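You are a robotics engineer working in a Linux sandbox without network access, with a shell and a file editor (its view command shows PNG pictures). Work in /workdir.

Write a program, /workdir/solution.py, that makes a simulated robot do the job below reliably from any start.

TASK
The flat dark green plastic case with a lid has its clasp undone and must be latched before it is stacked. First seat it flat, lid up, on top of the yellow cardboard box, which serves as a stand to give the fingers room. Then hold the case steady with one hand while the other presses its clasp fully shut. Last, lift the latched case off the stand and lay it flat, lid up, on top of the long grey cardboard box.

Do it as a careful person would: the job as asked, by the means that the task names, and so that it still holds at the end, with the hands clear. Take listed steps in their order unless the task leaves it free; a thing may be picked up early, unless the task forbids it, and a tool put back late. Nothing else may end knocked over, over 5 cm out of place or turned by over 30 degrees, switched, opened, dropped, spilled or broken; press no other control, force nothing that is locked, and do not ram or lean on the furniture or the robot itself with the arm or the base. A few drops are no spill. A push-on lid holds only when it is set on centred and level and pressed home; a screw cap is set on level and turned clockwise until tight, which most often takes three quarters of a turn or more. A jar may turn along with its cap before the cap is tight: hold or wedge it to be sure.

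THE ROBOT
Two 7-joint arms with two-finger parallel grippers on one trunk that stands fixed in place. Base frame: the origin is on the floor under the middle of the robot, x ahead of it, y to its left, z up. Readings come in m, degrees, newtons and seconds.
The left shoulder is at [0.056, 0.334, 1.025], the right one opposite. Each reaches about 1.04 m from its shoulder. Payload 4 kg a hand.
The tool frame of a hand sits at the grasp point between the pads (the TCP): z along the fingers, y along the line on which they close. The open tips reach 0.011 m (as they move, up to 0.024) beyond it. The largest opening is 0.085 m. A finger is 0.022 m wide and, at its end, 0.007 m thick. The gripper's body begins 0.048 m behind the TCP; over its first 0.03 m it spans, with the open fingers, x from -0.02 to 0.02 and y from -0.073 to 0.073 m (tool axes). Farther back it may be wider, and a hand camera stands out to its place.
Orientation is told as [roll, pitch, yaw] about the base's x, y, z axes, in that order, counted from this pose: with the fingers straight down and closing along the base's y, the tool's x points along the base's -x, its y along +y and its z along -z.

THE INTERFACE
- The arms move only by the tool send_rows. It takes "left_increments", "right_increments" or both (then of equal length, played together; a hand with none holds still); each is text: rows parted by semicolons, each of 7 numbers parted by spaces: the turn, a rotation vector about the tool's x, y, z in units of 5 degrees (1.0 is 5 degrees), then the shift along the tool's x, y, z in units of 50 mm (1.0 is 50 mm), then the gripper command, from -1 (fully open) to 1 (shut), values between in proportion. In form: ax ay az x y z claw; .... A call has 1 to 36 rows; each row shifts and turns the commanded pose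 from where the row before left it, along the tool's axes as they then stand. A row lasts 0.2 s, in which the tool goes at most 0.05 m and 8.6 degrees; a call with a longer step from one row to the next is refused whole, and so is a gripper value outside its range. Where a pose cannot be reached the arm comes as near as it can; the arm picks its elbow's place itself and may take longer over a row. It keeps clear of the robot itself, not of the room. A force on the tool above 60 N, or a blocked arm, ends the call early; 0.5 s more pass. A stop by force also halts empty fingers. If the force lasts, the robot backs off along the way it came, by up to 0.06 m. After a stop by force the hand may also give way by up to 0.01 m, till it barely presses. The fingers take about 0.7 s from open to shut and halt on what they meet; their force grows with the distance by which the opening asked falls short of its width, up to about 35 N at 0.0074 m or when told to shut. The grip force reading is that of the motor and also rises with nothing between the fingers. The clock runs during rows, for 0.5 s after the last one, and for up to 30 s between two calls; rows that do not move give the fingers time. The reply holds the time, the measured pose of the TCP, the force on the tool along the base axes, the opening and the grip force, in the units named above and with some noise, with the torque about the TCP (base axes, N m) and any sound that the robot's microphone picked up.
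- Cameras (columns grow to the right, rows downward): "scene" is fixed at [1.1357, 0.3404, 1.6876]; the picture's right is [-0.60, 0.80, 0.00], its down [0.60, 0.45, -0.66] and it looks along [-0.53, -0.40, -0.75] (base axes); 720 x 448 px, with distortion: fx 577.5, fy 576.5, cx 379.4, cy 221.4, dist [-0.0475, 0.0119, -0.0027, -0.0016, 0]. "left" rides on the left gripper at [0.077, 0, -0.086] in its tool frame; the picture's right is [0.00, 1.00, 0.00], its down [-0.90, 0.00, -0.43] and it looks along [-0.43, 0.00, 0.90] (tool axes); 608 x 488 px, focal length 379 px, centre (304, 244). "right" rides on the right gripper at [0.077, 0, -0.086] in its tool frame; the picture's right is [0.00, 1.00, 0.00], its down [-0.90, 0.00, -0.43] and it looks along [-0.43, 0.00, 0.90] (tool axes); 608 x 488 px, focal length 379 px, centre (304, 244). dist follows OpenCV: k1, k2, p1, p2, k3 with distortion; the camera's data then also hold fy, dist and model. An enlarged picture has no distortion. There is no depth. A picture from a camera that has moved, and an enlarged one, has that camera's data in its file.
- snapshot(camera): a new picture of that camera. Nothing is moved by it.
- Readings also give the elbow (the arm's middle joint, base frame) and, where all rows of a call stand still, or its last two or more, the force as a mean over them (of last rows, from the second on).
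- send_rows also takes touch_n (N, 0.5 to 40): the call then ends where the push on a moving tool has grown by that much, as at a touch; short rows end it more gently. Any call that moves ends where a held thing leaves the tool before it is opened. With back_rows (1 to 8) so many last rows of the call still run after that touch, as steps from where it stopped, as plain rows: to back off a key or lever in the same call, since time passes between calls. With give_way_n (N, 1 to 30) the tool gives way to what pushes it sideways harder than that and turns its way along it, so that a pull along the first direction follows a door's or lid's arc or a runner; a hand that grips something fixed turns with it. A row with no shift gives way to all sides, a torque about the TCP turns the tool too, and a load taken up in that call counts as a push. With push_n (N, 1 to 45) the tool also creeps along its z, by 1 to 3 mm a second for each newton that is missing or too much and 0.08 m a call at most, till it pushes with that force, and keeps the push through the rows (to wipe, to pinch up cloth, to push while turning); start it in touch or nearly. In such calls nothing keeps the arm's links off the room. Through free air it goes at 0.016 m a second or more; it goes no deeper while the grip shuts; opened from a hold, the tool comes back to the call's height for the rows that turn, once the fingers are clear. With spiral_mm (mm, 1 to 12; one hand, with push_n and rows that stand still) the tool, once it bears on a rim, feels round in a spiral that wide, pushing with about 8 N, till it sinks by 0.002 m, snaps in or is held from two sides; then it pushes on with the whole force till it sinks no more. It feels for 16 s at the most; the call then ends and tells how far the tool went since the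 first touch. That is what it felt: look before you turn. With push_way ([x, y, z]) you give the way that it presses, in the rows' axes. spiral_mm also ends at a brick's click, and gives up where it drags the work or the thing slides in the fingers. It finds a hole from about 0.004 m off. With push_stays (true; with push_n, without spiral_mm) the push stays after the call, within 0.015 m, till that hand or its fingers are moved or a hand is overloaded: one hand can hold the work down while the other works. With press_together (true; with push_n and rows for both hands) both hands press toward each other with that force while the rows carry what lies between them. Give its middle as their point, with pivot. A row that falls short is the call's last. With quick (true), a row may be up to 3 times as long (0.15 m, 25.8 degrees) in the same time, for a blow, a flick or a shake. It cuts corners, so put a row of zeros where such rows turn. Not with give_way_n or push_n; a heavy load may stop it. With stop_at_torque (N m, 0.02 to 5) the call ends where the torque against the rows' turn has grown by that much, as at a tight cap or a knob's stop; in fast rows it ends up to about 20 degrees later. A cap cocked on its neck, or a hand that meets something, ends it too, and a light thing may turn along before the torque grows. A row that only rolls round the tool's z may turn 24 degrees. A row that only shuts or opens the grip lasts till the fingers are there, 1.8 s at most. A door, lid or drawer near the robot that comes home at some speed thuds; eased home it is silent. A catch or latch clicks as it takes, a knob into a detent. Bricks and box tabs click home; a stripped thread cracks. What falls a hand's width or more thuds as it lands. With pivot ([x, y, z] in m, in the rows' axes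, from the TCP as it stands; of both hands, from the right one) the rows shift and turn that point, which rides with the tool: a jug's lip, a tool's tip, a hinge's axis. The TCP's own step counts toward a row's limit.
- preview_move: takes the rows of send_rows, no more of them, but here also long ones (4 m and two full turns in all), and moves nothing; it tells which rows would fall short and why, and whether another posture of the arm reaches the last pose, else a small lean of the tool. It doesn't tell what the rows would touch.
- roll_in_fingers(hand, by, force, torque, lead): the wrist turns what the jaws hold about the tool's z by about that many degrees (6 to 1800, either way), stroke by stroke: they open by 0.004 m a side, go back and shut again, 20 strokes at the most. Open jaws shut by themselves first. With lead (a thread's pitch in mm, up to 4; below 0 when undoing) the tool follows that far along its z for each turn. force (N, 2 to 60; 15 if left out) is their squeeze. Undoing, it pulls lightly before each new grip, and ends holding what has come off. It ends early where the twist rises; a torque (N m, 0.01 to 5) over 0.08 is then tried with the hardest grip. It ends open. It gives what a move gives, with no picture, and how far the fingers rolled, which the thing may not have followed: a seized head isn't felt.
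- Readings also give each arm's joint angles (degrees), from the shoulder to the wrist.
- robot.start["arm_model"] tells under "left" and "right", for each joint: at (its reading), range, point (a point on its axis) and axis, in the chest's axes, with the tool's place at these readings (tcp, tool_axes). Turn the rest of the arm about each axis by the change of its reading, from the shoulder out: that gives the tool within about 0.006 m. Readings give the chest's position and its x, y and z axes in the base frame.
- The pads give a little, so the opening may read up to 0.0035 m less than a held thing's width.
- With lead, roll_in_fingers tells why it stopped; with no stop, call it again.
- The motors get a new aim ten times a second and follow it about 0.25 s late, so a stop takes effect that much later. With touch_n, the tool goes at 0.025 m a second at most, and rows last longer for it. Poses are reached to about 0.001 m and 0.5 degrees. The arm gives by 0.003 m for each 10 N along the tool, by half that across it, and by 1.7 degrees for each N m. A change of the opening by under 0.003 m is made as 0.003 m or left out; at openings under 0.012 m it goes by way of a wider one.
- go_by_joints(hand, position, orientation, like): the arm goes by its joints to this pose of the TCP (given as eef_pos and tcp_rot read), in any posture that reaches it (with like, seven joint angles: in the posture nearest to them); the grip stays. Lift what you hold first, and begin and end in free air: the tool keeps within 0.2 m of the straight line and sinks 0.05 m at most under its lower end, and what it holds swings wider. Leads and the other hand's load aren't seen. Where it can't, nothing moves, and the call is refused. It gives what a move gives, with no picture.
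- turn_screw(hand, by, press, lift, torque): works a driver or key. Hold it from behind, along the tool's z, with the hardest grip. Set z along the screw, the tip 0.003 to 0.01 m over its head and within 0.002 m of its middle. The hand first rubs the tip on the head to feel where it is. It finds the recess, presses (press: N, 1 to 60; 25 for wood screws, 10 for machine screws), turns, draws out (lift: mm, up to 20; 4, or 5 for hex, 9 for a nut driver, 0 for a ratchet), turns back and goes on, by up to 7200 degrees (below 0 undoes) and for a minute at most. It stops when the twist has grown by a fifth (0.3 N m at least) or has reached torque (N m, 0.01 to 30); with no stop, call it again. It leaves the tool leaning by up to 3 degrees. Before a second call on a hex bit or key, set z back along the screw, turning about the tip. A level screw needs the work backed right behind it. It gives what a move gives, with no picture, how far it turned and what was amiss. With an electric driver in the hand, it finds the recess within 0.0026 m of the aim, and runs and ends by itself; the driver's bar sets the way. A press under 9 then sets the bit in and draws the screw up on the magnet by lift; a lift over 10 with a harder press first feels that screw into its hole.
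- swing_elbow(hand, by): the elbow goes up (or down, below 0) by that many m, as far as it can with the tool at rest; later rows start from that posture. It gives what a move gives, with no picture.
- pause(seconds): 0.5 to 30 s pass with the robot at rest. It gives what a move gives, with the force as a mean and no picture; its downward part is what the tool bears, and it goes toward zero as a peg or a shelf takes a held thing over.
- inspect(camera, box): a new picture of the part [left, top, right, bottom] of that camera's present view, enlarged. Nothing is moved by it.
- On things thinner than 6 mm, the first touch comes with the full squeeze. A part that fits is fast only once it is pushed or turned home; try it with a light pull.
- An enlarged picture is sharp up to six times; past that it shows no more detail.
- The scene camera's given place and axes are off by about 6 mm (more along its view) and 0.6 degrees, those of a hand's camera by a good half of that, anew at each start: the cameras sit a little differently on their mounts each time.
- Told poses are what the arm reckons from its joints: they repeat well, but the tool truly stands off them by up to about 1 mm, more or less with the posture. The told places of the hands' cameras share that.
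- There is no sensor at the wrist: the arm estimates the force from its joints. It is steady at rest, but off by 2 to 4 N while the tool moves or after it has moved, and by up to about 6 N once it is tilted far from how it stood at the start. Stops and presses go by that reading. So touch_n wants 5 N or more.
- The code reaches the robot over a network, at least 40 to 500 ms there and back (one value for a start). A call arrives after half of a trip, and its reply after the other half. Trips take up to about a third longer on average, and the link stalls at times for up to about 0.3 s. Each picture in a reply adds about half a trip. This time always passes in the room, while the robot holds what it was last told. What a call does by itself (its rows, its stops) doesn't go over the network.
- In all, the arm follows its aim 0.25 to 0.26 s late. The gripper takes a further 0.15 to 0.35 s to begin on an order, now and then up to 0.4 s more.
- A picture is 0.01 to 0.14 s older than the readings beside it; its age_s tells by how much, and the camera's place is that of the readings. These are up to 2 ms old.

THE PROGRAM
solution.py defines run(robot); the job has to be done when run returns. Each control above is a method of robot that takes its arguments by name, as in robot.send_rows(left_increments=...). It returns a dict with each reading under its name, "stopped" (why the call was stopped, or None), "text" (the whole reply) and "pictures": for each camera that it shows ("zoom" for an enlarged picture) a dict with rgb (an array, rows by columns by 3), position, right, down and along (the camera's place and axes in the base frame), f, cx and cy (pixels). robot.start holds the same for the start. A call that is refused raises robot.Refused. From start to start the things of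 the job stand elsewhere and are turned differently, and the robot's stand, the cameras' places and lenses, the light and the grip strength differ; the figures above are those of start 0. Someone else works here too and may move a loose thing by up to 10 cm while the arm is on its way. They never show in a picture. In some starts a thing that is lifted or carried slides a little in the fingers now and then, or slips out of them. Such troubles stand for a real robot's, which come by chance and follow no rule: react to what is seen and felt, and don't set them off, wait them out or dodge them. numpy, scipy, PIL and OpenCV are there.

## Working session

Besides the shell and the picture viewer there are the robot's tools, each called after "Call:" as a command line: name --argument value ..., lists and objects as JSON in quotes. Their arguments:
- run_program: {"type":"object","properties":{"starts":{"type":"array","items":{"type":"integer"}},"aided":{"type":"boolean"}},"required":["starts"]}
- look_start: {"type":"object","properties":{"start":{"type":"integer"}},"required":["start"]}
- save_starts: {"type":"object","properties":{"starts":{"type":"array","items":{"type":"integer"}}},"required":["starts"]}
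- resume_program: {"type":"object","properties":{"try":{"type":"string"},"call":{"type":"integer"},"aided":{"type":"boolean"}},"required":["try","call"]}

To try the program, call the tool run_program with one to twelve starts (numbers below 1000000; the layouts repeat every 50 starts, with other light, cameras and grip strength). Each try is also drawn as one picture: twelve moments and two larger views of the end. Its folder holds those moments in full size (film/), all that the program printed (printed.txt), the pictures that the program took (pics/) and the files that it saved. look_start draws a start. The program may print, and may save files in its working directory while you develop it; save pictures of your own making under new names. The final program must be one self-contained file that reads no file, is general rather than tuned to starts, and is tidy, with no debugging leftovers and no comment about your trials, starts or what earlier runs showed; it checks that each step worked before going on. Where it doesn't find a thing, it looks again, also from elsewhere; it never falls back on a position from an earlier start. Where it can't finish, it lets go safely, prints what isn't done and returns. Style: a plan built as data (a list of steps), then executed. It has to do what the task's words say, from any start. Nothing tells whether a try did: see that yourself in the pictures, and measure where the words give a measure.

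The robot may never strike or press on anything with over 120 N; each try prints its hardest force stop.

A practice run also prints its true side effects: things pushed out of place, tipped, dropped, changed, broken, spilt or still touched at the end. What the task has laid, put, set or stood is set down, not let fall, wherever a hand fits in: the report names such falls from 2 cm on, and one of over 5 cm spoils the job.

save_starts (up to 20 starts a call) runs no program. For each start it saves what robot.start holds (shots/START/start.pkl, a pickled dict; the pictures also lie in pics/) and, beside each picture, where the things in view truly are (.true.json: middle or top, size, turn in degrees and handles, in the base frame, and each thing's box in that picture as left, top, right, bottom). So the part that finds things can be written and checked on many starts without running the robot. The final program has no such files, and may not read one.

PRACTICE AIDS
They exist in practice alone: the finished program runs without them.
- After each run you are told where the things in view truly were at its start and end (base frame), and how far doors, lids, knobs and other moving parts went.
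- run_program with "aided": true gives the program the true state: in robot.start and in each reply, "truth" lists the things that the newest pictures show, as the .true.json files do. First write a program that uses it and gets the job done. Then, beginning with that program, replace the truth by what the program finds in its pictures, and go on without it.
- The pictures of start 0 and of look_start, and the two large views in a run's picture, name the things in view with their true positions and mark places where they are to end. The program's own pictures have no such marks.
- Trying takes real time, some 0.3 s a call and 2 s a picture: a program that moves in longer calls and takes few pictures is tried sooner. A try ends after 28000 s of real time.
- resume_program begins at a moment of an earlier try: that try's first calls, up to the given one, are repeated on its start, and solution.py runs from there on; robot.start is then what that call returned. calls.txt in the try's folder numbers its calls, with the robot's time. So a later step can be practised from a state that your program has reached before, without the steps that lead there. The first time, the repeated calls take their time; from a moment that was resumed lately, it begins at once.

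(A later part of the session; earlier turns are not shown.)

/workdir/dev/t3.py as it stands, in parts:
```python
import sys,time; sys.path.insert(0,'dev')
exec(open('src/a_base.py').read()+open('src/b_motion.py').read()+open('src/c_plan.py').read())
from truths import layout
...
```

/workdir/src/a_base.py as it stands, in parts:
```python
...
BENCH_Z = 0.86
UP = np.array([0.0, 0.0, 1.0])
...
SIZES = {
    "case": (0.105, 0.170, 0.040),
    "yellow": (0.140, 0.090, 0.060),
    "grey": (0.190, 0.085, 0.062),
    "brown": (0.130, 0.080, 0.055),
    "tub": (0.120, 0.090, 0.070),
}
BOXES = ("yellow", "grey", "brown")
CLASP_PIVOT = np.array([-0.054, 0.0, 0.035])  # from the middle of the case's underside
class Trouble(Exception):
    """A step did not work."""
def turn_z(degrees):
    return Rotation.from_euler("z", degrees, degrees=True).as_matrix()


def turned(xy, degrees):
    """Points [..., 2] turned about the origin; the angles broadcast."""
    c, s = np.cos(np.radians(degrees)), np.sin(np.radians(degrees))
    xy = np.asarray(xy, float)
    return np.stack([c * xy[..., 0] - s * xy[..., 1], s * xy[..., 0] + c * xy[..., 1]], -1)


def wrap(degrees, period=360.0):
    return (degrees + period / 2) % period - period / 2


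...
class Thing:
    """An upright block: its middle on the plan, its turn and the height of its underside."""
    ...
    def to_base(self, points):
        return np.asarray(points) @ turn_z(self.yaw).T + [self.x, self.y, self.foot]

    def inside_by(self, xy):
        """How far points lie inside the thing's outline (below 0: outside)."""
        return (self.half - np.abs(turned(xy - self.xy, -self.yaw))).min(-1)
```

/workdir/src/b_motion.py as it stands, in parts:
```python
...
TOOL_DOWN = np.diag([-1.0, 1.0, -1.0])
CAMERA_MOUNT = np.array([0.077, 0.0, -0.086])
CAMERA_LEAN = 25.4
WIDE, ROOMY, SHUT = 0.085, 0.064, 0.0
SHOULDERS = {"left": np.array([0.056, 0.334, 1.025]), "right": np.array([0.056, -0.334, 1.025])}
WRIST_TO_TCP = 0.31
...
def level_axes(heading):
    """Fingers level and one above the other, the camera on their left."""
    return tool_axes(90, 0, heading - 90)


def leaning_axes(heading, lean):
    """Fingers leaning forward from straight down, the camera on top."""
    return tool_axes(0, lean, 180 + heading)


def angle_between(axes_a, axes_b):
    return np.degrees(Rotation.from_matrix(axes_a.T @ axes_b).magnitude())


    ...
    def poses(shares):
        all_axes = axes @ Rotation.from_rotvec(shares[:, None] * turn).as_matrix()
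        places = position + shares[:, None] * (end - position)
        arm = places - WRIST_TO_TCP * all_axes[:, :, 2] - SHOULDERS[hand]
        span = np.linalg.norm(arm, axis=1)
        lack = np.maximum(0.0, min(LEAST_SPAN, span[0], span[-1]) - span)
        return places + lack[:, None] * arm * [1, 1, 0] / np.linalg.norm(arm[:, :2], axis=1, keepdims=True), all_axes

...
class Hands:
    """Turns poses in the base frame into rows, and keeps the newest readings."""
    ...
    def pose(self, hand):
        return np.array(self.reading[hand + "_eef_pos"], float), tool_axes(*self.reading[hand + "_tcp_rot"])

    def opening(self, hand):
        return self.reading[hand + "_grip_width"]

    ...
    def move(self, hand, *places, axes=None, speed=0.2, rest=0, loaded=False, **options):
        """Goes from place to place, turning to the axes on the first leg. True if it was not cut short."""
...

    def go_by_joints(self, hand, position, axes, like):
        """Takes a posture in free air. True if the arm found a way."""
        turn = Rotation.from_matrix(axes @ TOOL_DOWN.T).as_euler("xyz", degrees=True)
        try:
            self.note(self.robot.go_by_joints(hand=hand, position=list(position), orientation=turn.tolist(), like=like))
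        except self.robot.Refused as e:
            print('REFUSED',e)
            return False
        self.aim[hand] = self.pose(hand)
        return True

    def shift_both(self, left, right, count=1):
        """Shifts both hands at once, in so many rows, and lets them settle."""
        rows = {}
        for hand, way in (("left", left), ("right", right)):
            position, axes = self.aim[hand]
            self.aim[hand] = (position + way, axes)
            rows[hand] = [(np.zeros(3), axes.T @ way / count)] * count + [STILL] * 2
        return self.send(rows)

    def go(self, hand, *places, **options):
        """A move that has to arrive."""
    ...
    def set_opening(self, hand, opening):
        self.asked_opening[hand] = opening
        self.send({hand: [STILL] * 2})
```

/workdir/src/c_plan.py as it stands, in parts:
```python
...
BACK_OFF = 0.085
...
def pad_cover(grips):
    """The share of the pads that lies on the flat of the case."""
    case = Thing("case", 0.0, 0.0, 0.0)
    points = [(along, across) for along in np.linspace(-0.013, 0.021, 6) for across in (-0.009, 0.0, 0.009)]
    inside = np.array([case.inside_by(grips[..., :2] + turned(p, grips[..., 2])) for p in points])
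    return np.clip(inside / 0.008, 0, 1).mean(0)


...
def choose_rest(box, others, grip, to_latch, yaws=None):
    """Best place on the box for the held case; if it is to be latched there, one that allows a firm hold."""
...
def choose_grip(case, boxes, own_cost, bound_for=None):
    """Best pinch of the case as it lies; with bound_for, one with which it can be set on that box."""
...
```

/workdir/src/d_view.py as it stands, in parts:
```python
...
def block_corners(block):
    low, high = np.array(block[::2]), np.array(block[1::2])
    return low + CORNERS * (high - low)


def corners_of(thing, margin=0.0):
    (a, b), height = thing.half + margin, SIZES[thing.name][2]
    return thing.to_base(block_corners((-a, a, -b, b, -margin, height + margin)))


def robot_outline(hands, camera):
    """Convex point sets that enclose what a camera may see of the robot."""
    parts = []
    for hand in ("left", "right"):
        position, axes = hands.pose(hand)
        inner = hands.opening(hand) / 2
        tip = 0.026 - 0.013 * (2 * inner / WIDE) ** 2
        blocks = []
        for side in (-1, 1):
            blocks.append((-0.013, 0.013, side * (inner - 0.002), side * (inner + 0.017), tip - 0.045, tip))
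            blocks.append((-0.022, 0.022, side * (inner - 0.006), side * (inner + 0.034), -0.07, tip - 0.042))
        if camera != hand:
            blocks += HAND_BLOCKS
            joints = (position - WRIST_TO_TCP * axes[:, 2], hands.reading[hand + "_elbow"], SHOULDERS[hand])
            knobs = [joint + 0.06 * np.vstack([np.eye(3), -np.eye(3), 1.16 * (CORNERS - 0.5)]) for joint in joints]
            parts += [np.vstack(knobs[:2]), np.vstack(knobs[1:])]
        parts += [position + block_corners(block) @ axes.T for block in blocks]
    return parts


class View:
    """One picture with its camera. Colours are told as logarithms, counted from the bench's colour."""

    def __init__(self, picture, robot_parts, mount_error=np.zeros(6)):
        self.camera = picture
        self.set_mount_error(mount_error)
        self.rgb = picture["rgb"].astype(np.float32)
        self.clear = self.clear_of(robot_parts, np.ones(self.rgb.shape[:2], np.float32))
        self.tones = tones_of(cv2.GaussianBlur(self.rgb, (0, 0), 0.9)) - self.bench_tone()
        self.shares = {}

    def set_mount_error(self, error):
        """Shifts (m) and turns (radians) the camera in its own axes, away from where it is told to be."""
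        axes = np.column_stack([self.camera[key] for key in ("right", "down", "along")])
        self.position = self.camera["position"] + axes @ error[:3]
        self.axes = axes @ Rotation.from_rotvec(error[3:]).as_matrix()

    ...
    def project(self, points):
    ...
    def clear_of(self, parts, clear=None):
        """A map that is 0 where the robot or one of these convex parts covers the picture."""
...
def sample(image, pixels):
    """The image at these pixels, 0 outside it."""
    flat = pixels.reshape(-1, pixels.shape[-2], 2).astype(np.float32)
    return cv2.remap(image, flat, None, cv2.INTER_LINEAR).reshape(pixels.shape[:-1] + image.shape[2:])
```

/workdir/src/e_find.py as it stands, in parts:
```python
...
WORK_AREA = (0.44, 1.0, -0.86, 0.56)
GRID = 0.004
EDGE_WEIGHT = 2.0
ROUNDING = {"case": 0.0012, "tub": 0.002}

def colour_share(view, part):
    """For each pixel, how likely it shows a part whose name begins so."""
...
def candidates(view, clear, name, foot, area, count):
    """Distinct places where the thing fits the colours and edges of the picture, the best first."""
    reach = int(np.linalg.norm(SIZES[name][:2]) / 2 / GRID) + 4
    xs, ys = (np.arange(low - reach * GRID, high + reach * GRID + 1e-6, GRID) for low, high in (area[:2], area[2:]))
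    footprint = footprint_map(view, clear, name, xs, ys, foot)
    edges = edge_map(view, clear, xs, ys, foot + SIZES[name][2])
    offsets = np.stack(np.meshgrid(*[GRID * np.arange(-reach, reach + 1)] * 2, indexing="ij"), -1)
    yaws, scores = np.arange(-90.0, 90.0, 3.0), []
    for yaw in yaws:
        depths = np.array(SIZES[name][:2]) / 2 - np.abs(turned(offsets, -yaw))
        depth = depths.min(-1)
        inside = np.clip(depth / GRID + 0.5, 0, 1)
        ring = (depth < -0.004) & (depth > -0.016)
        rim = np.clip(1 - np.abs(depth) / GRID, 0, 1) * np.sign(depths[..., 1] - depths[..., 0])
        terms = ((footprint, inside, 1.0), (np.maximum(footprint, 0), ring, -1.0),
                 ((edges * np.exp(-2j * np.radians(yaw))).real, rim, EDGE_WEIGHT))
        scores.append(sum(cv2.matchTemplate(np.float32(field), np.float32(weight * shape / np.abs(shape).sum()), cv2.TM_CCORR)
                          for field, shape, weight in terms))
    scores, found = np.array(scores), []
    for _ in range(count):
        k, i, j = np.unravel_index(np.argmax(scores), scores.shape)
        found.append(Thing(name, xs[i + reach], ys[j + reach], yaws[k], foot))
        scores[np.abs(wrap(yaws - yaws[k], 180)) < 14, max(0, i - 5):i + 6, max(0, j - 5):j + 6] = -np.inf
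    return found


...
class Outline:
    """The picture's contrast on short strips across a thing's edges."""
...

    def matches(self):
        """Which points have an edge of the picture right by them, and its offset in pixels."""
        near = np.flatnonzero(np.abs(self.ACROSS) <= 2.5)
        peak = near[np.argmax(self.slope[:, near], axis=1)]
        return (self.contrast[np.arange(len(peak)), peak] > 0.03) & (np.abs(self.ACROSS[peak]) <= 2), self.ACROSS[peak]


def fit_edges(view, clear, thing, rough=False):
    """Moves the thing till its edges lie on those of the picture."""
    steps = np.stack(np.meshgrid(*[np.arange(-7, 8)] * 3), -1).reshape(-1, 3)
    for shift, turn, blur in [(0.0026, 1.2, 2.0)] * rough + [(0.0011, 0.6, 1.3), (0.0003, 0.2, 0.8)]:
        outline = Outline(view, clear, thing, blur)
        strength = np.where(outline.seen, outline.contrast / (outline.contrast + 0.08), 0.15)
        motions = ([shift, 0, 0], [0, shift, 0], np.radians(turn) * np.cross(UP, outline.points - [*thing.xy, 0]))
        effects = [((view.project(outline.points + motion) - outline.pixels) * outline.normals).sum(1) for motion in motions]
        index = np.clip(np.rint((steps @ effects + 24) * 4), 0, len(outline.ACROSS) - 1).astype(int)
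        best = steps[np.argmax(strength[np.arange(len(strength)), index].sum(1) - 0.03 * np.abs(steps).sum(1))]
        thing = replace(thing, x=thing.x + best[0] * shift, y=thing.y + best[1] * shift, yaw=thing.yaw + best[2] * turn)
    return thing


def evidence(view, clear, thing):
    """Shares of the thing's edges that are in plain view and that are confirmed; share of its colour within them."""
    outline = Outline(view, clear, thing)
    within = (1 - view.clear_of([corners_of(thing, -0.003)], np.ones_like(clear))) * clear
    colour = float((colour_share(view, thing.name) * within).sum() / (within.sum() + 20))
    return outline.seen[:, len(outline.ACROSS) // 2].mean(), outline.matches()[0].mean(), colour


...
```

```bash
cd /workdir && python - <<'E'
s=open('src/d_view.py').read()
s=s.replace('''def robot_outline(hands, camera):
    """Convex point sets that enclose what a camera may see of the robot."""''','''def robot_outline(hands, camera="left"):
    """Convex point sets that enclose what a hand's camera may see of the robot."""''')
s=s.replace('''    def __init__(self, picture, robot_parts, mount_error=np.zeros(6)):
        self.camera = picture
        self.set_mount_error(mount_error)
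''','''    def __init__(self, picture, robot_parts, mount_error=None):
        self.camera = picture
        self.set_mount_error(np.zeros(6) if mount_error is None else mount_error)
        self.slack = 4.5 if mount_error is None else 2.5  # pixels by which an edge may lie off
''')
open('src/d_view.py','w').write(s)

s=open('src/e_find.py').read()
s=s.replace('EDGE_WEIGHT = 2.0\n','').replace('rim, EDGE_WEIGHT))','rim, 1.0))')
a=s.index('    def matches(self)'); b=s.index('def fit_edges')
s=s[:a]+'''    def hits(self, slack):
        """Which points have an edge of the picture within so many pixels, and its offset."""
        near = np.flatnonzero(np.abs(self.ACROSS) <= slack + 0.5)
        peak = near[np.argmax(self.slope[:, near], axis=1)]
        offsets = self.ACROSS[peak]
        return (self.contrast[np.arange(len(peak)), peak] > 0.03) & (np.abs(offsets) <= slack), offsets


'''+s[b:]
a=s.index('def evidence')
s=s[:a]+'''class Match:
    """How well a picture bears out a thing's pose."""

    def __init__(self, view, clear, thing):
        self.view, self.clear, self.thing = view, clear, thing
        outline = Outline(view, clear, thing)
        in_view = outline.seen[:, len(outline.ACROSS) // 2]
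        within = (1 - view.clear_of([corners_of(thing, -0.003)], np.ones_like(clear))) * clear
        self.seen = in_view.mean()
        self.agreement = (outline.hits(view.slack)[0] & in_view).sum() / max(1, in_view.sum())
        self.colour = (colour_share(view, thing.name) * within).sum() / (within.sum() + 20)
        self.merit = self.seen * (2.5 * self.agreement - 1.5) * min(1.0, self.colour / 0.6) - (self.colour < 0.25)

    @property
    def plausible(self):
        return self.seen >= GLIMPSE and self.agreement >= 0.7 and self.colour >= 0.4

    @property
    def certain(self):
        return self.plausible and self.seen >= 0.48 and (self.agreement >= 0.85 or self.thing.name in ROUNDING)


def find(view, clear, name, foot, area):
    """The best match of the thing in the area."""
    matches = []
    for guess in candidates(view, clear, name, foot, area, 4):
        for rough in (False, True):
            matches.append(Match(view, clear, fit_edges(view, clear, guess, rough)))
            if matches[-1].merit > 0.75:
                return matches[-1]
    return max(matches, key=lambda match: match.merit)


def with_clasp_side(match):
    """The case turned the right way round: seen from the clasp, its lid is bare on the left and labelled on the right."""
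    view, case = match.view, match.thing
    bare = (colour_share(view, "case top green") - colour_share(view, "case top label")) * match.clear
    x, y = np.meshgrid(np.linspace(-0.03, 0.03, 9), np.linspace(0.040, 0.066, 7))
    left, right = (sample(bare, view.project(case.to_base(np.stack([x, end * y, np.full_like(x, 0.04)], -1)))).mean()
                   for end in (1, -1))
    return replace(case, yaw=wrap(case.yaw + (0 if left > right else 180)))


def clasp_sticks_out(view, case):
    """The share of the open clasp's tip that shows in the case's colour; None where it is hidden."""
    x, y = np.meshgrid(np.linspace(-0.019, -0.013, 5), np.linspace(-0.007, 0.007, 7))
    pixels = view.project(case.to_base(CLASP_PIVOT + np.stack([x, y, 0.36 * x], -1)))
    clear = sample(view.clear_of([corners_of(case, 0.002)]), pixels) > 0.99
    return sample(colour_share(view, "case"), pixels)[clear].mean() if clear.mean() > 0.3 else None


def fit_mount(matches):
    """The camera's error on its mount that makes several views of unmoved things agree, and the things' poses."""
    first = {match.thing.name: match.thing for match in matches}
    spread = np.array([0.0022, 0.0022, 0.0045, 0.0035, 0.0035, 0.005])

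    def things_at(values):
        changes = values[6:].reshape(-1, 3) * (0.001, 0.001, 0.5)
        return {name: replace(thing, x=thing.x + dx, y=thing.y + dy, yaw=thing.yaw + turn)
                for (name, thing), (dx, dy, turn) in zip(first.items(), changes)}

    def marks_of(match, thing, slack):
        outline = Outline(match.view, match.clear, thing)
        good, offsets = outline.hits(slack)
        own_points = (outline.points[good] - [*thing.xy, thing.foot]) @ turn_z(thing.yaw)
        return own_points, (outline.pixels + offsets[:, None] * outline.normals)[good], outline.normals[good]

    def misfits(values, marks):
        things, parts = things_at(values), [values[:6]]
        for match, (own_points, pixels, normals) in zip(matches, marks):
            match.view.set_mount_error(values[:6] * spread)
            miss = ((match.view.project(things[match.thing.name].to_base(own_points)) - pixels) * normals).sum(1)
            parts.append(0.15 * np.arcsinh(2 * miss))
        return np.concatenate(parts)

    values = np.zeros(6 + 3 * len(first))
    guesses = [replace(match.thing, yaw=first[match.thing.name].yaw + wrap(match.thing.yaw - first[match.thing.name].yaw, 180))
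               for match in matches]
    for slack in (5.0, 3.0, 2.0):
        marks = [marks_of(match, guess, slack) for match, guess in zip(matches, guesses)]
        values = least_squares(misfits, values, args=(marks,)).x
        guesses = [things_at(values)[match.thing.name] for match in matches]
    return values[:6] * spread, things_at(values)


'''
s=s.replace('GRID = 0.004\n','GRID = 0.004\nGLIMPSE = 0.12  # the least share of its edges by which a thing is known again\n')
open('src/e_find.py','w').write(s)

s=open('src/b_motion.py').read()
s=s.replace('''STILL = ''','''POSTURES = {"left": [-25, 16, -5, 86, -60, 72, 95], "right": [5, 10, 6, 114, 9, -34, 82]}
STILL = ''',1)
a=s.index('    def go_by_joints'); b=s.index('    def shift_both')
s=s[:a]+'''    def take_posture(self, hand, position, axes):
        """Brings the arm, in free air, to this pose with its joints in the middle of their ranges."""
        turn = Rotation.from_matrix(axes @ TOOL_DOWN.T).as_euler("xyz", degrees=True)
        try:
            self.note(self.robot.go_by_joints(hand=hand, position=list(position), orientation=turn.tolist(),
                                              like=POSTURES[hand]))
            self.aim[hand] = self.pose(hand)
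        except self.robot.Refused:
            self.move(hand, position, axes=axes)

'''+s[b:]
open('src/b_motion.py','w').write(s)
E
cat > src/f_sight.py <<'E'
# ---------------------------------------------------------------- keeping track of the things

# Sides from which the left camera looks at a place: heading and downward angle of its view.
OUTLOOKS = [(-55, 60), (-35, 66), (-68, 50)]
STRETCHES = [(0.74, 0.21), (0.72, -0.34)]
CLASP_BLOCK = (-0.078, -0.050, -0.016, 0.016, 0.015, 0.042)
SEEN, HIDDEN, LOST = "seen", "hidden", "lost"


def eye_pose(xy, outlook=OUTLOOKS[0]):
    """Pose of the left hand that shows this place; a far one is seen at a flatter angle."""
    for further in np.arange(0.0, 4.1, 0.5):
        heading, dip = outlook[0] + (-65 - outlook[0]) * further / 4, outlook[1] - 6 * further
        axes = leaning_axes(heading, 90 - dip + CAMERA_LEAN + 4)
        along = np.append(turned([np.cos(np.radians(dip)), 0], heading), -np.sin(np.radians(dip)))
        position = np.append(xy, BENCH_Z + 0.07) - (0.43 + 0.05 * further) * along - axes @ CAMERA_MOUNT
        if wrist_span("left", position, axes) < 0.67:
            break
    return position, axes


def has_moved(thing, before, by=0.004, turn=2.5):
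    period = 360 if thing.name == "case" else 180
    return np.linalg.norm(thing.xy - before.xy) > by or abs(wrap(thing.yaw - before.yaw, period)) > turn


class Sight:
    """What is known of the things, kept up to date from the left hand's camera."""

    def __init__(self, robot, hands):
        self.robot, self.hands = robot, hands
        self.things = {}
        self.mount_error = None
        self.matches = []  # gathered till the camera is calibrated

    @property
    def obstacles(self):
        return [thing for thing in self.things.values() if thing.name != "case"]

    def view(self):
        picture = self.robot.snapshot(camera="left")["pictures"]["left"]
        return View(picture, robot_outline(self.hands), self.mount_error)

    def view_of(self, xy, outlook=OUTLOOKS[0]):
        position, axes = eye_pose(xy, outlook)
        if np.linalg.norm(position - self.hands.pose("left")[0]) > 0.02:
            self.hands.move("left", position, axes=axes)
        return self.view()

    def clear_for(self, view, name, foot):
        """Where neither the robot nor another thing hides this one."""
        own, parts = self.things.get(name), []
        for other in self.things.values():
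            above = other.foot > foot + SIZES[name][2] - 0.01
            before = own is not None and other.top > foot + 0.01 and (
                np.linalg.norm(other.xy - view.position[:2]) < np.linalg.norm(own.xy - view.position[:2]))
            if other is not own and (above or before):
                parts.append(corners_of(other, 0.003))
                if other.name == "case":
                    parts.append(other.to_base(block_corners(CLASP_BLOCK)))
        return view.clear_of(parts)

    def spot(self, view, name, foot=BENCH_Z, area=None):
        """Looks for the thing in the view where it was, then in the area or else around there."""
        clear, known, found = self.clear_for(view, name, foot), self.things.get(name), []
        if known is not None:
            found.append(Match(view, clear, fit_edges(view, clear, replace(known, foot=foot))))
            if found[0].seen < GLIMPSE and area is None:
                return HIDDEN
            area = area or (known.x - 0.14, known.x + 0.14, known.y - 0.14, known.y + 0.14)
        if not found or not found[0].plausible or found[0].agreement < 0.85:
            found.append(find(view, clear, name, foot, area or WORK_AREA))
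        best = max(found, key=lambda match: match.merit if match.certain else -np.inf)
        if best.certain:
            self.things[name] = with_clasp_side(best) if name == "case" else best.thing
            if self.mount_error is None:
                self.matches.append(best)
            return SEEN
        return SEEN if known is not None and found[0].plausible and name != "case" else LOST

    def spot_boxes(self, view):
        return {name: self.spot(view, name) for name in SIZES if name != "case"}

    def support_of(self, case):
        """The box on which the case's middle lies, if any."""
        boxes = [self.things[name] for name in BOXES if name in self.things and case.foot > BENCH_Z + 0.02]
        return next((box for box in boxes if box.inside_by(case.xy) > 0), None)

    def spot_lying_case(self, view, area=None):
        """Finds the case at rest, on a box or on the bench."""
        known = self.things.get("case")
        support = known and self.support_of(known)
        for foot in (support.top if support else BENCH_Z + SIZES["brown"][2], BENCH_Z):
            if self.spot(view, "case", foot, area) == SEEN:
                support = self.support_of(self.things["case"])
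                return support is None or support.top == foot or self.spot(view, "case", support.top) == SEEN
        return False

    def search(self, name):
        """Looks for a thing at rest from several sides, then along the bench. Returns the view that showed it."""
        places = [self.things[name].xy] if name in self.things else []
        for xy in places + STRETCHES:
            for outlook in OUTLOOKS:
                view, area = self.view_of(xy, outlook), None if places and outlook == OUTLOOKS[0] else WORK_AREA
                if self.spot_lying_case(view, area) if name == "case" else self.spot(view, name, area=area) == SEEN:
                    return view
        raise Trouble(f"the {LABELS[name]} was not found")

    def calibrate(self):
        """Finds how the camera sits on its mount, from views all round its own axis."""
        case = self.things["case"]
        axes = leaning_axes(-30, 33)
        position = np.append(case.xy, case.top) - 0.28 * axes[:, 2]
        for roll in (0, -95, -190):
            self.hands.move("left", position, axes=axes @ turn_z(roll))
            view = self.view()
            self.spot_lying_case(view)
            self.spot_boxes(view)
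        self.hands.move("left", position, axes=axes @ turn_z(-95))
        self.hands.move("left", position, axes=axes)
        matches = [match for match in self.matches if match.thing.name != "tub" and match.merit > 0.4
                   and not has_moved(replace(match.thing, name="box"), self.things[match.thing.name], 0.03, 8)]
        self.matches = []
        error, things = fit_mount(matches)
        for match in matches:
            match.view.slack = 2.5
        if np.mean([Match(match.view, match.clear, things[match.thing.name]).agreement for match in matches]) < 0.8:
            raise Trouble("the views of the things do not agree")
        self.mount_error = error
        self.things.update({name: thing for name, thing in things.items() if name != "case"})


E
cat > src/g_job.py <<'E'
# ---------------------------------------------------------------- the job

READY = (np.array([0.70, -0.30, 1.26]), level_axes(5))
TRANSIT_Z, CARRY_Z = 1.05, 1.005
FINGERTIP = np.array([0.009, 0.0, 0.024])  # the edge of the shut fingers that presses, in the tool's frame
PRESS_STEP = np.array([0.002, -0.001, 0.0])  # in the case's frame
PRESS_FORCES = (22.0, 32.0, 42.0)
FEASIBLE = 50.0  # plans that cost more break a hard limit


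def pinch_pose(case, grip):
    return case.to_base([grip[0], grip[1], SIZES["case"][2] / 2]), level_axes(case.yaw + grip[2])


class Job:
    def __init__(self, robot):
        self.hands = Hands(robot)
        self.sight = Sight(robot, self.hands)
        self.things = self.sight.things
        self.grip = None  # where the right hand holds the case, while it does

    # ---- the steps

    def survey(self):
        """Finds the case and the boxes, and calibrates the camera on them."""
        self.hands.take_posture("left", *eye_pose(STRETCHES[0]))
        for xy in STRETCHES:
            view = self.sight.view_of(xy)
            if "case" not in self.things:
                self.sight.spot_lying_case(view)
            self.sight.spot_boxes(view)
        for name in ("case", "yellow", "grey"):
            if name not in self.things:
                self.sight.search(name)
        self.sight.calibrate()
        self.hands.take_posture("right", *READY)

    def move_case(self, onto):
        """Carries the case onto a box and makes sure that it lies there by itself."""
        if self.grip is None:
            self.take(carry_cost, onto)
        self.put(onto)
        if not self.case_lies_on(onto):
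            raise Trouble(f"the case does not lie well on the {LABELS[onto]}")

    def latch(self, stand):
        """Holds the case on its stand with the right hand while the left presses the clasp shut."""
        if not self.case_lies_on(stand) or choose_grip(self.things["case"], self.sight.obstacles, twist_cost)[1] > FEASIBLE:
            self.move_case(stand)
        self.take(twist_cost)
        for limit in PRESS_FORCES:
            clicked, force = self.press_clasp(limit)
            sticks_out = clasp_sticks_out(self.look_at_held_case(), self.things["case"])
            if (clicked or force > PRESS_FORCES[1]) and (sticks_out is None or sticks_out < 0.5):
                break
        else:
            raise Trouble("the clasp did not take")
        self.hands.asked_opening["left"] = WIDE
        self.sight.view_of(self.things["case"].xy)
        self.let_go()

    # ---- looking

    def look_at_lying_case(self):
        self.sight.spot_boxes(self.sight.search("case"))
        return self.things["case"]

    def case_lies_on(self, name):
        case, box = self.look_at_lying_case(), self.things[name]
        return abs(case.foot - box.top) < 0.003 and box.inside_by(case.xy) > 0.008

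    def follow_held_case(self):
        """Moves the case's known pose along with the hand."""
        if not 0.034 < self.hands.opening("right") < 0.048:
            self.grip = None
            raise Trouble("the case has left the fingers")
        position, axes = self.hands.pose("right")
        yaw = wrap(heading_of(axes) - self.grip[2])
        self.things["case"] = Thing("case", *(position[:2] - turned(self.grip[:2], yaw)), yaw, position[2] - SIZES["case"][2] / 2)

    def look_at_held_case(self):
        """Sees how the case now lies in the fingers. Returns the view."""
        self.follow_held_case()
        view = self.sight.view()
        if self.sight.spot(view, "case", self.things["case"].foot) == SEEN:
            case, (position, axes) = self.things["case"], self.hands.pose("right")
            self.grip = np.array([*turned(position[:2] - case.xy, -case.yaw), wrap(heading_of(axes) - case.yaw)])
        return view

    def changed_since(self, before):
        """True if a thing near the case stands elsewhere than it did."""
        return any(name not in before or has_moved(thing, before[name], 0.006 if name == "case" else 0.012, 3 if name == "case" else 6)
                   for name, thing in self.things.items() if name != "tub")

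    # ---- taking and putting

    def take(self, own_cost, bound_for=None):
        """Pinches the case where it overhangs its box."""
        hands = self.hands
        hands.asked_opening["right"] = ROOMY
        self.look_at_lying_case()
        for _ in range(4):
            before = dict(self.things)
            if self.sight.support_of(before["case"]) is None:
                raise Trouble("the case does not lie on a box, so no finger fits under it")
            grip, cost = choose_grip(before["case"], self.sight.obstacles, own_cost, self.things.get(bound_for))
            if cost > FEASIBLE:
                raise Trouble("there is no room for the fingers at the case")
            position, axes = pinch_pose(before["case"], grip)
            outside = position - BACK_OFF * axes[:, 2] + 0.002 * UP
            for z in (TRANSIT_Z, outside[2]):
                hands.go("right", [*outside[:2], z], axes=axes, speed=0.2 if z == TRANSIT_Z else 0.1)
                self.look_at_lying_case()
                if self.changed_since(before):
                    hands.go("right", [*outside[:2], TRANSIT_Z])
                    break
            else:
                break
        else:
            raise Trouble("the things do not stay in place")
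        position, axes = pinch_pose(self.things["case"], grip)
        hands.go("right", position - 0.06 * axes[:, 2] + 0.002 * UP, axes=axes, speed=0.05)
        hands.go("right", position + 0.002 * UP, touch_n=8)
        hands.go("right", position)
        hands.set_opening("right", SHUT)
        self.grip = grip
        self.look_at_held_case()
        if hands.opening("right") > 0.043 or pad_cover(self.grip) < 0.45:
            self.let_go()
            raise Trouble("the fingers did not close flat on the case")

    def put(self, name):
        """Carries the held case over a box, sets it down by touch and lets go."""
        hands = self.hands
        hands.go("right", [*hands.aim["right"][0][:2], CARRY_Z], speed=0.05)
        self.sight.spot_boxes(self.look_at_held_case())
        self.sight.spot_boxes(self.sight.search(name))
        for _ in range(4):
            box, grip = self.things[name], self.grip
            rest, cost = choose_rest(box, [other for other in self.sight.obstacles if other is not box], grip, name == "yellow")
            if cost > FEASIBLE:
                raise Trouble(f"there is no room for the hand at the {LABELS[name]}")
            position, axes = pinch_pose(rest, grip)
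            hands.go("right", [*position[:2], CARRY_Z], axes=axes, speed=0.12)
            before = dict(self.things, case=rest)
            if self.sight.spot_boxes(self.look_at_held_case())[name] != SEEN:
                hands.go("right", [box.x - 0.22, box.y - 0.12, TRANSIT_Z], axes=level_axes(10), speed=0.12)
                self.follow_held_case()
                self.sight.search(name)
            elif not self.changed_since(before):
                break
        else:
            raise Trouble("the things do not stay in place")
        hands.go("right", position + 0.022 * UP, speed=0.05)
        hands.move("right", position - 0.007 * UP, touch_n=5, speed=0.015)
        if hands.pose("right")[0][2] > position[2] + 0.003:
            hands.move("right", position - 0.007 * UP, touch_n=10, speed=0.015)
        felt = abs(hands.pose("right")[0][2] - position[2]) < 0.005
        if felt:
            hands.move("right", position)
        if not felt or self.sight.spot(self.look_at_held_case(), name) == LOST or self.things[name].inside_by(self.things["case"].xy) < 0.010:
            raise Trouble(f"the case did not come to rest on the {LABELS[name]}")
        self.let_go()

    def let_go(self):
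        """Opens the right hand and draws it out and up."""
        hands = self.hands
        self.grip = None
        hands.set_opening("right", ROOMY)
        position, axes = hands.aim["right"]
        outside = position - BACK_OFF * axes[:, 2]
        hands.move("right", outside, speed=0.06)
        hands.move("right", [*outside[:2], max(TRANSIT_Z, outside[2])])

    # ---- the clasp

    def press_clasp(self, limit):
        """Folds the clasp down and presses it, the holding hand pressing back, till it clicks or the force is reached.

        Returns whether it clicked, and the force.
        """
        hands = self.hands

        def tip_at(out, up):
            return self.things["case"].to_base(CLASP_PIVOT + [-out, 0.002, up]) - axes @ FINGERTIP

        for lean in (32, 38, 44, 50):
            axes = leaning_axes(self.things["case"].yaw, lean)
            if wrist_span("left", tip_at(0.013, 0.07), axes) < 0.70:
                break
        hands.go("left", tip_at(0.04, 0.10), axes=axes)
        self.look_at_held_case()
        hands.set_opening("left", SHUT)
        hands.heard = ""
        hands.go("left", tip_at(0.013, 0.014), speed=0.08)
        hands.move("left", tip_at(0.013, -0.008), tip_at(0.012, -0.013), tip_at(0.010, -0.017), speed=0.02, loaded=True, rest=2)
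        step, idle = turn_z(self.things["case"].yaw) @ PRESS_STEP, hands.force("left")
        count, force = 0, 0.0
        while "click" not in hands.heard and force < limit and count < 8 + limit / 2:
            count += 1
            if not hands.shift_both(step, -step):
                break
            force = (idle - hands.force("left")) @ step / np.linalg.norm(step)
        hands.shift_both(-count * step, count * step, 4)
        hands.move("left", tip_at(0.03, -0.01), tip_at(0.04, 0.10), speed=0.08)
        return "click" in hands.heard, force

    # ---- after trouble

    def regroup(self):
        """Brings the hands to where a step can begin afresh. A carried case stays in the fingers."""
        hands = self.hands
        hands.asked_opening["left"] = WIDE
        position = hands.pose("left")[0]
        hands.move("left", [*position[:2], max(position[2], 1.15)], speed=0.1)
        hands.take_posture("left", *eye_pose(STRETCHES[0]))
        if self.grip is not None and not 0.034 < hands.opening("right") < 0.048:
            self.grip = None
        if self.grip is None:
            self.let_go()
            hands.move("right", [*hands.pose("right")[0][:2], 1.15])
            hands.take_posture("right", *READY)

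    def give_up(self):
        """Leaves a held case on whichever box takes it, or else on what lies under it."""
        for name in BOXES:
            if self.grip is not None and name in self.things:
                try:
                    self.put(name)
                except Trouble:
                    self.regroup()
        if self.grip is not None:
            self.hands.move("right", [*self.hands.pose("right")[0][:2], BENCH_Z], touch_n=5)
            self.let_go()


PLAN = [
    ("find the case and the boxes", Job.survey, ()),
    ("seat the case on the yellow box", Job.move_case, ("yellow",)),
    ("latch the clasp", Job.latch, ("yellow",)),
    ("lay the case on the grey box", Job.move_case, ("grey",)),
]
ATTEMPTS = 4


def run(robot):
    job = Job(robot)
    for number, (aim, step, arguments) in enumerate(PLAN):
        for _ in range(ATTEMPTS):
            try:
                step(job, *arguments)
                break
            except (Trouble, robot.Refused) as trouble:
                print(f"Trying to {aim}: {trouble}.")
                job.regroup()
        else:
            job.give_up()
            print("Not done: " + "; ".join(aim for aim, _, _ in PLAN[number:]) + ".")
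            return
    print("Done: the latched case lies on the grey box.")
E
python - <<'E'
s=open('/workdir/src/a_base.py').read()
s=s.replace('''BOXES = (''','''LABELS = {"case": "green case", "yellow": "yellow box", "grey": "grey box", "brown": "brown box"}
BOXES = (''')
open('/workdir/src/a_base.py','w').write(s)
s=open('/workdir/src/b_motion.py').read()
s=s.replace('''def angle_between''','''def heading_of(axes):
    return np.degrees(np.arctan2(axes[1, 2], axes[0, 2]))


def wrist_span(hand, position, axes):
    return np.linalg.norm(position - WRIST_TO_TCP * axes[:, 2] - SHOULDERS[hand])


def angle_between''')
open('/workdir/src/b_motion.py','w').write(s)
s=open('/workdir/src/f_sight.py').read()
s=s.replace('''def has_moved(thing, before, by=0.004, turn=2.5):
    period = 360 if thing.name == "case" else 180
    return np.linalg.norm(thing.xy - before.xy) > by or abs(wrap(thing.yaw - before.yaw, period)) > turn''','''def has_moved(thing, before, by, turn):
    return np.linalg.norm(thing.xy - before.xy) > by or abs(wrap(thing.yaw - before.yaw, 180)) > turn''').replace('replace(match.thing, name="box")','match.thing')
open('/workdir/src/f_sight.py','w').write(s)
E
cat > dev/log.py <<'E'


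# ---- dev logging
import pickle,time
NAMES={'chipboard screw box':'yellow','wire wool box':'grey','coach bolt box':'brown','spent battery tub':'tub'}
def true_things(rep):
    out={}
    for t in rep.get('truth',[]):
        if t['name'] in NAMES: out[NAMES[t['name']]]=Thing(NAMES[t['name']],*t['centre'][:2],t['yaw'])
        if t['name']=='green parts case':
            yaw=wrap(t['yaw']+90); out['case']=Thing('case',*(np.array(t['centre'][:2])+turned([0.001,0],yaw)),yaw,t['centre'][2]-0.015); out['tilt']=t['tilt']
    return out
LOG=[]; TRUE={}; ERR={}; LINES=[]
def say(*a): LINES.append(' '.join(map(str,a)))
def _view(self):
    r=self.robot.snapshot(camera='left'); T=true_things(r); t=self.hands.reading['time_s']
    for n,x in T.items():
        if n in TRUE and n not in('case','tilt') and has_moved(x,TRUE[n],.005,3): print('TRUE MOVE',t,n,TRUE[n].xy,x.xy)
    if T.get('tilt',0)>2 and T['tilt']!=TRUE.get('tilt'): print('TILT',t,T['tilt'])
    TRUE.update(T); LOG.append(dict(t=t,pictures=r['pictures'],truth=r.get('truth',[]),things=dict((k,tuple(v.__dict__.values())) for k,v in self.things.items()),mount=self.mount_error,reading={k:v for k,v in self.hands.reading.items() if k not in('pictures','truth')}))
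    say('view',len(LOG)-1,t)
    return View(r['pictures']['left'],robot_outline(self.hands),self.mount_error)
Sight.view=_view
_spot=Sight.spot
def spot(self,view,name,foot=BENCH_Z,area=None):
    old=self.things.get(name); t0=time.time(); r=_spot(self,view,name,foot,area); e=self.things.get(name); s=''
    if r==SEEN and name in TRUE:
        d=(np.linalg.norm(e.xy-TRUE[name].xy)*1e3,abs(wrap(e.yaw-TRUE[name].yaw,360 if name=='case' else 180))); s='err %.1f %.1f'%d
        if self.mount_error is not None: ERR.setdefault(name,[]).append(d)
    if r==SEEN and old and self.mount_error is not None and has_moved(e,old,.012 if name!='tub' else .04,6 if name!='tub' else 30): print('seen moved',LOG[-1]['t'],len(LOG)-1,name,old.xy.round(3),round(old.yaw),'->',e.xy.round(3),round(e.yaw))
    if r==LOST and old and name=='case': print('lost',LOG[-1]['t'],len(LOG)-1,name,round(foot,3))
    say('  ',name,r,e and (e.xy.round(4),round(e.yaw,1),round(e.foot,3)),s,'%.1fs'%(time.time()-t0)); return r
Sight.spot=spot
def wrapf(name,fmt):
    f=globals()[name]
    def g(*a,**k):
        r=f(*a,**k); x=fmt(r,a)
        if x: say(name,x); NOTES.append(x)
        return r
    globals()[name]=g
NOTES=[]
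import sys
wrapf('choose_grip',lambda r,a:'g%s c%.1f'%(np.round(r[0]*[1e3,1e3,1]).astype(int),r[1]))
wrapf('choose_rest',lambda r,a:'rest%.1f'%r[1] if sys._getframe(2).f_code.co_name=='put' else None)
wrapf('clasp_sticks_out',lambda r,a:f'tab{r if r is None else round(float(r),2)}')
wrapf('fit_mount',lambda r,a:f'mount n{len(a[0])} {np.round(r[0][:3]*1e3,1)}')
_press=Job.press_clasp
def press(self,limit):
    r=_press(self,limit); NOTES.append('press %s %.0fN'%r); return r
Job.press_clasp=press
_note=Hands.note
def note(self,r):
    _note(self,r)
    if r['stopped'] and 'as much as was asked' not in r['stopped']: print('STOP',r['time_s'],r['stopped'][:100])
    for l in r['text'].splitlines():
        if (l.startswith('heard') and 'click' not in l) or 'out of reach' in l: print(r['time_s'],l[:130])
Hands.note=note
_run=run
def run(robot):
    t0=time.process_time()
    try: _run(robot)
    finally:
        pickle.dump(LOG,open('looks.pkl','wb')); open('log.txt','w').write('\n'.join(LINES))
        print('; '.join(NOTES)); print(len(LOG),'views cpu %.0f'%(time.process_time()-t0),{k:tuple(np.max(v,0).round(1).tolist()) for k,v in ERR.items()})
E
cat > dev/build.sh <<'E'
#!/bin/sh
cd /workdir
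cat src/a_base.py src/b_motion.py src/c_plan.py src/d_view.py src/e_find.py src/f_sight.py src/g_job.py "$@" > solution.py
python -c "import solution" && wc -l solution.py
rm -rf __pycache__
E
chmod +x dev/build.sh; dev/build.sh dev/log.py
```

```text
1162 solution.py
```

Call:
run_program --starts '[64,57]' --aided true

```text
start 64: the program ran to its end; ended at 151 s after 93 calls; force stops 0; side effects: none; picture: runs/017_start64/film.png
truly, at the start (base frame, m): green parts case middle [0.769, 0.265, 0.93], turned -90.0 degrees; chipboard screw box middle [0.71, 0.05, 0.89], turned 160.0 degrees; green case clasp middle [0.705, 0.265, 0.949], turned to 70.0 degrees (shut 0.0, open 80.0); wire wool box middle [0.707, -0.199, 0.891], turned 137.0 degrees; coach bolt box middle [0.73, 0.285, 0.887], turned -90.0 degrees; green case lid middle [0.77, 0.265, 0.95], turned to -0.0 degrees (shut 0.0, open 170.0)
truly, at the end (base frame, m): green parts case middle [0.7, -0.203, 0.937], turned -140.0 degrees; chipboard screw box middle [0.71, 0.05, 0.89], turned 160.0 degrees; green case clasp middle [0.664, -0.161, 0.947], turned to -0.0 degrees (shut 0.0, open 80.0); wire wool box middle [0.707, -0.199, 0.891], turned 137.0 degrees; green case lid middle [0.701, -0.204, 0.957], turned to -0.0 degrees (shut 0.0, open 170.0); cross screwdriver middle [0.925, -0.28, 0.875], turned 98.0 degrees; spent battery tub middle [0.81, -0.64, 0.895], turned -90.0 degrees; sanding block middle [0.965, -0.475, 0.875], turned -114.0 degrees; hammer middle [0.948, 0.01, 0.876], turned -93.0 degrees
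truly, parts that move: green case clasp turns from 0 (shut) to 80 (open) degrees: 70 at the start, -0 to 70 on the way, -0 at the end; green case lid turns from 0 (shut) to 170 (open) degrees: -0 at the start, -0 to -0 on the way, -0 at the end; bracket bolt turns from 0 (shut) to 200 (open) degrees: 0 at the start, 0 to 0 on the way, 0 at the end; started nail slides from 0 (shut) to 24 (open) mm: 0 at the start, 0 to 0 on the way, 0 at the end; left workbench drawer slides from 0 (shut) to 544 (open) mm: 0 at the start, 0 to 0 on the way, 0 at the end; started screw turns from 0 (shut) to 1656 (open) degrees: 0 at the start, 0 to 0 on the way, 0 at the end; ultrasonic bath power button slides from 0 (shut) to 2 (open) mm: -0 at the start, -0 to -0 on the way, -0 at the end; right workbench drawer slides from 0 (shut) to 544 (open) mm: 0 at the start, 0 to 0 on the way, 0 at the end
Done: the latched case lies on the grey box.
mount n13 [ 0.6  2.5 -3.1]; g[-32 -69   8] c1.3; rest0.5; g[ 24 -66  90] c0.1; g[ 20 -66  90] c0.2; press True 10N; tab0.03; g[ 24 -66  90] c0.1; rest0.0
31 views cpu 15 {'case': (1.9, 0.8), 'yellow': (1.3, 0.6), 'grey': (1.3, 0.4), 'brown': (0.8, 0.4), 'tub': (3.8, 1.4)}

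start 57: the program ran to its end; ended at 181 s after 92 calls; force stops 0; side effects: none; picture: runs/017_start57/film.png
truly, at the start (base frame, m): green parts case middle [0.769, 0.215, 0.93], turned -90.0 degrees; chipboard screw box middle [0.719, 0.029, 0.89], turned 151.0 degrees; green case clasp middle [0.705, 0.215, 0.949], turned to 70.0 degrees (shut 0.0, open 80.0); wire wool box middle [0.704, -0.254, 0.891], turned 136.0 degrees; coach bolt box middle [0.73, 0.235, 0.887], turned -90.0 degrees; green case lid middle [0.77, 0.215, 0.95], turned to -0.0 degrees (shut 0.0, open 170.0)
truly, at the end (base frame, m): green parts case middle [0.697, -0.258, 0.937], turned -137.0 degrees; chipboard screw box middle [0.72, 0.029, 0.89], turned 151.0 degrees; green case clasp middle [0.659, -0.218, 0.947], turned to -0.0 degrees (shut 0.0, open 80.0); wire wool box middle [0.704, -0.254, 0.891], turned 136.0 degrees; green case lid middle [0.698, -0.259, 0.957], turned to -0.0 degrees (shut 0.0, open 170.0); cross screwdriver middle [0.925, -0.33, 0.875], turned 98.0 degrees; spent battery tub middle [0.81, -0.69, 0.895], turned -90.0 degrees; sanding block middle [0.965, -0.525, 0.875], turned -114.0 degrees
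truly, parts that move: green case clasp turns from 0 (shut) to 80 (open) degrees: 70 at the start, -0 to 70 on the way, -0 at the end; green case lid turns from 0 (shut) to 170 (open) degrees: -0 at the start, -0 to -0 on the way, -0 at the end; bracket bolt turns from 0 (shut) to 200 (open) degrees: 0 at the start, 0 to 0 on the way, 0 at the end; started nail slides from 0 (shut) to 24 (open) mm: 0 at the start, 0 to 0 on the way, 0 at the end; left workbench drawer slides from 0 (shut) to 544 (open) mm: 0 at the start, 0 to 0 on the way, 0 at the end; started screw turns from 0 (shut) to 1656 (open) degrees: 0 at the start, 0 to 0 on the way, 0 at the end; ultrasonic bath power button slides from 0 (shut) to 2 (open) mm: -0 at the start, -0 to -0 on the way, -0 at the end; right workbench drawer slides from 0 (shut) to 544 (open) mm: 0 at the start, 0 to 0 on the way, 0 at the end
10.5 left hand out of reach, approached as far as the arm can: row 15 (row 15: the arm would meet the other arm; short by 0.01 m and 0.
Done: the latched case lies on the grey box.
mount n14 [ 3.5  2.3 -2.6]; g[-32 -72   0] c2.0; rest0.3; g[ 28 -69  75] c0.3; g[ 28 -69  75] c0.3; press True 10N; tab0.0; g[ 12 -69  82] c0.3; rest0.0
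31 views cpu 16 {'case': (1.8, 1.0), 'yellow': (1.2, 1.4), 'grey': (1.7, 1.2), 'brown': (0.8, 0.7), 'tub': (2.0, 6.4)}
```

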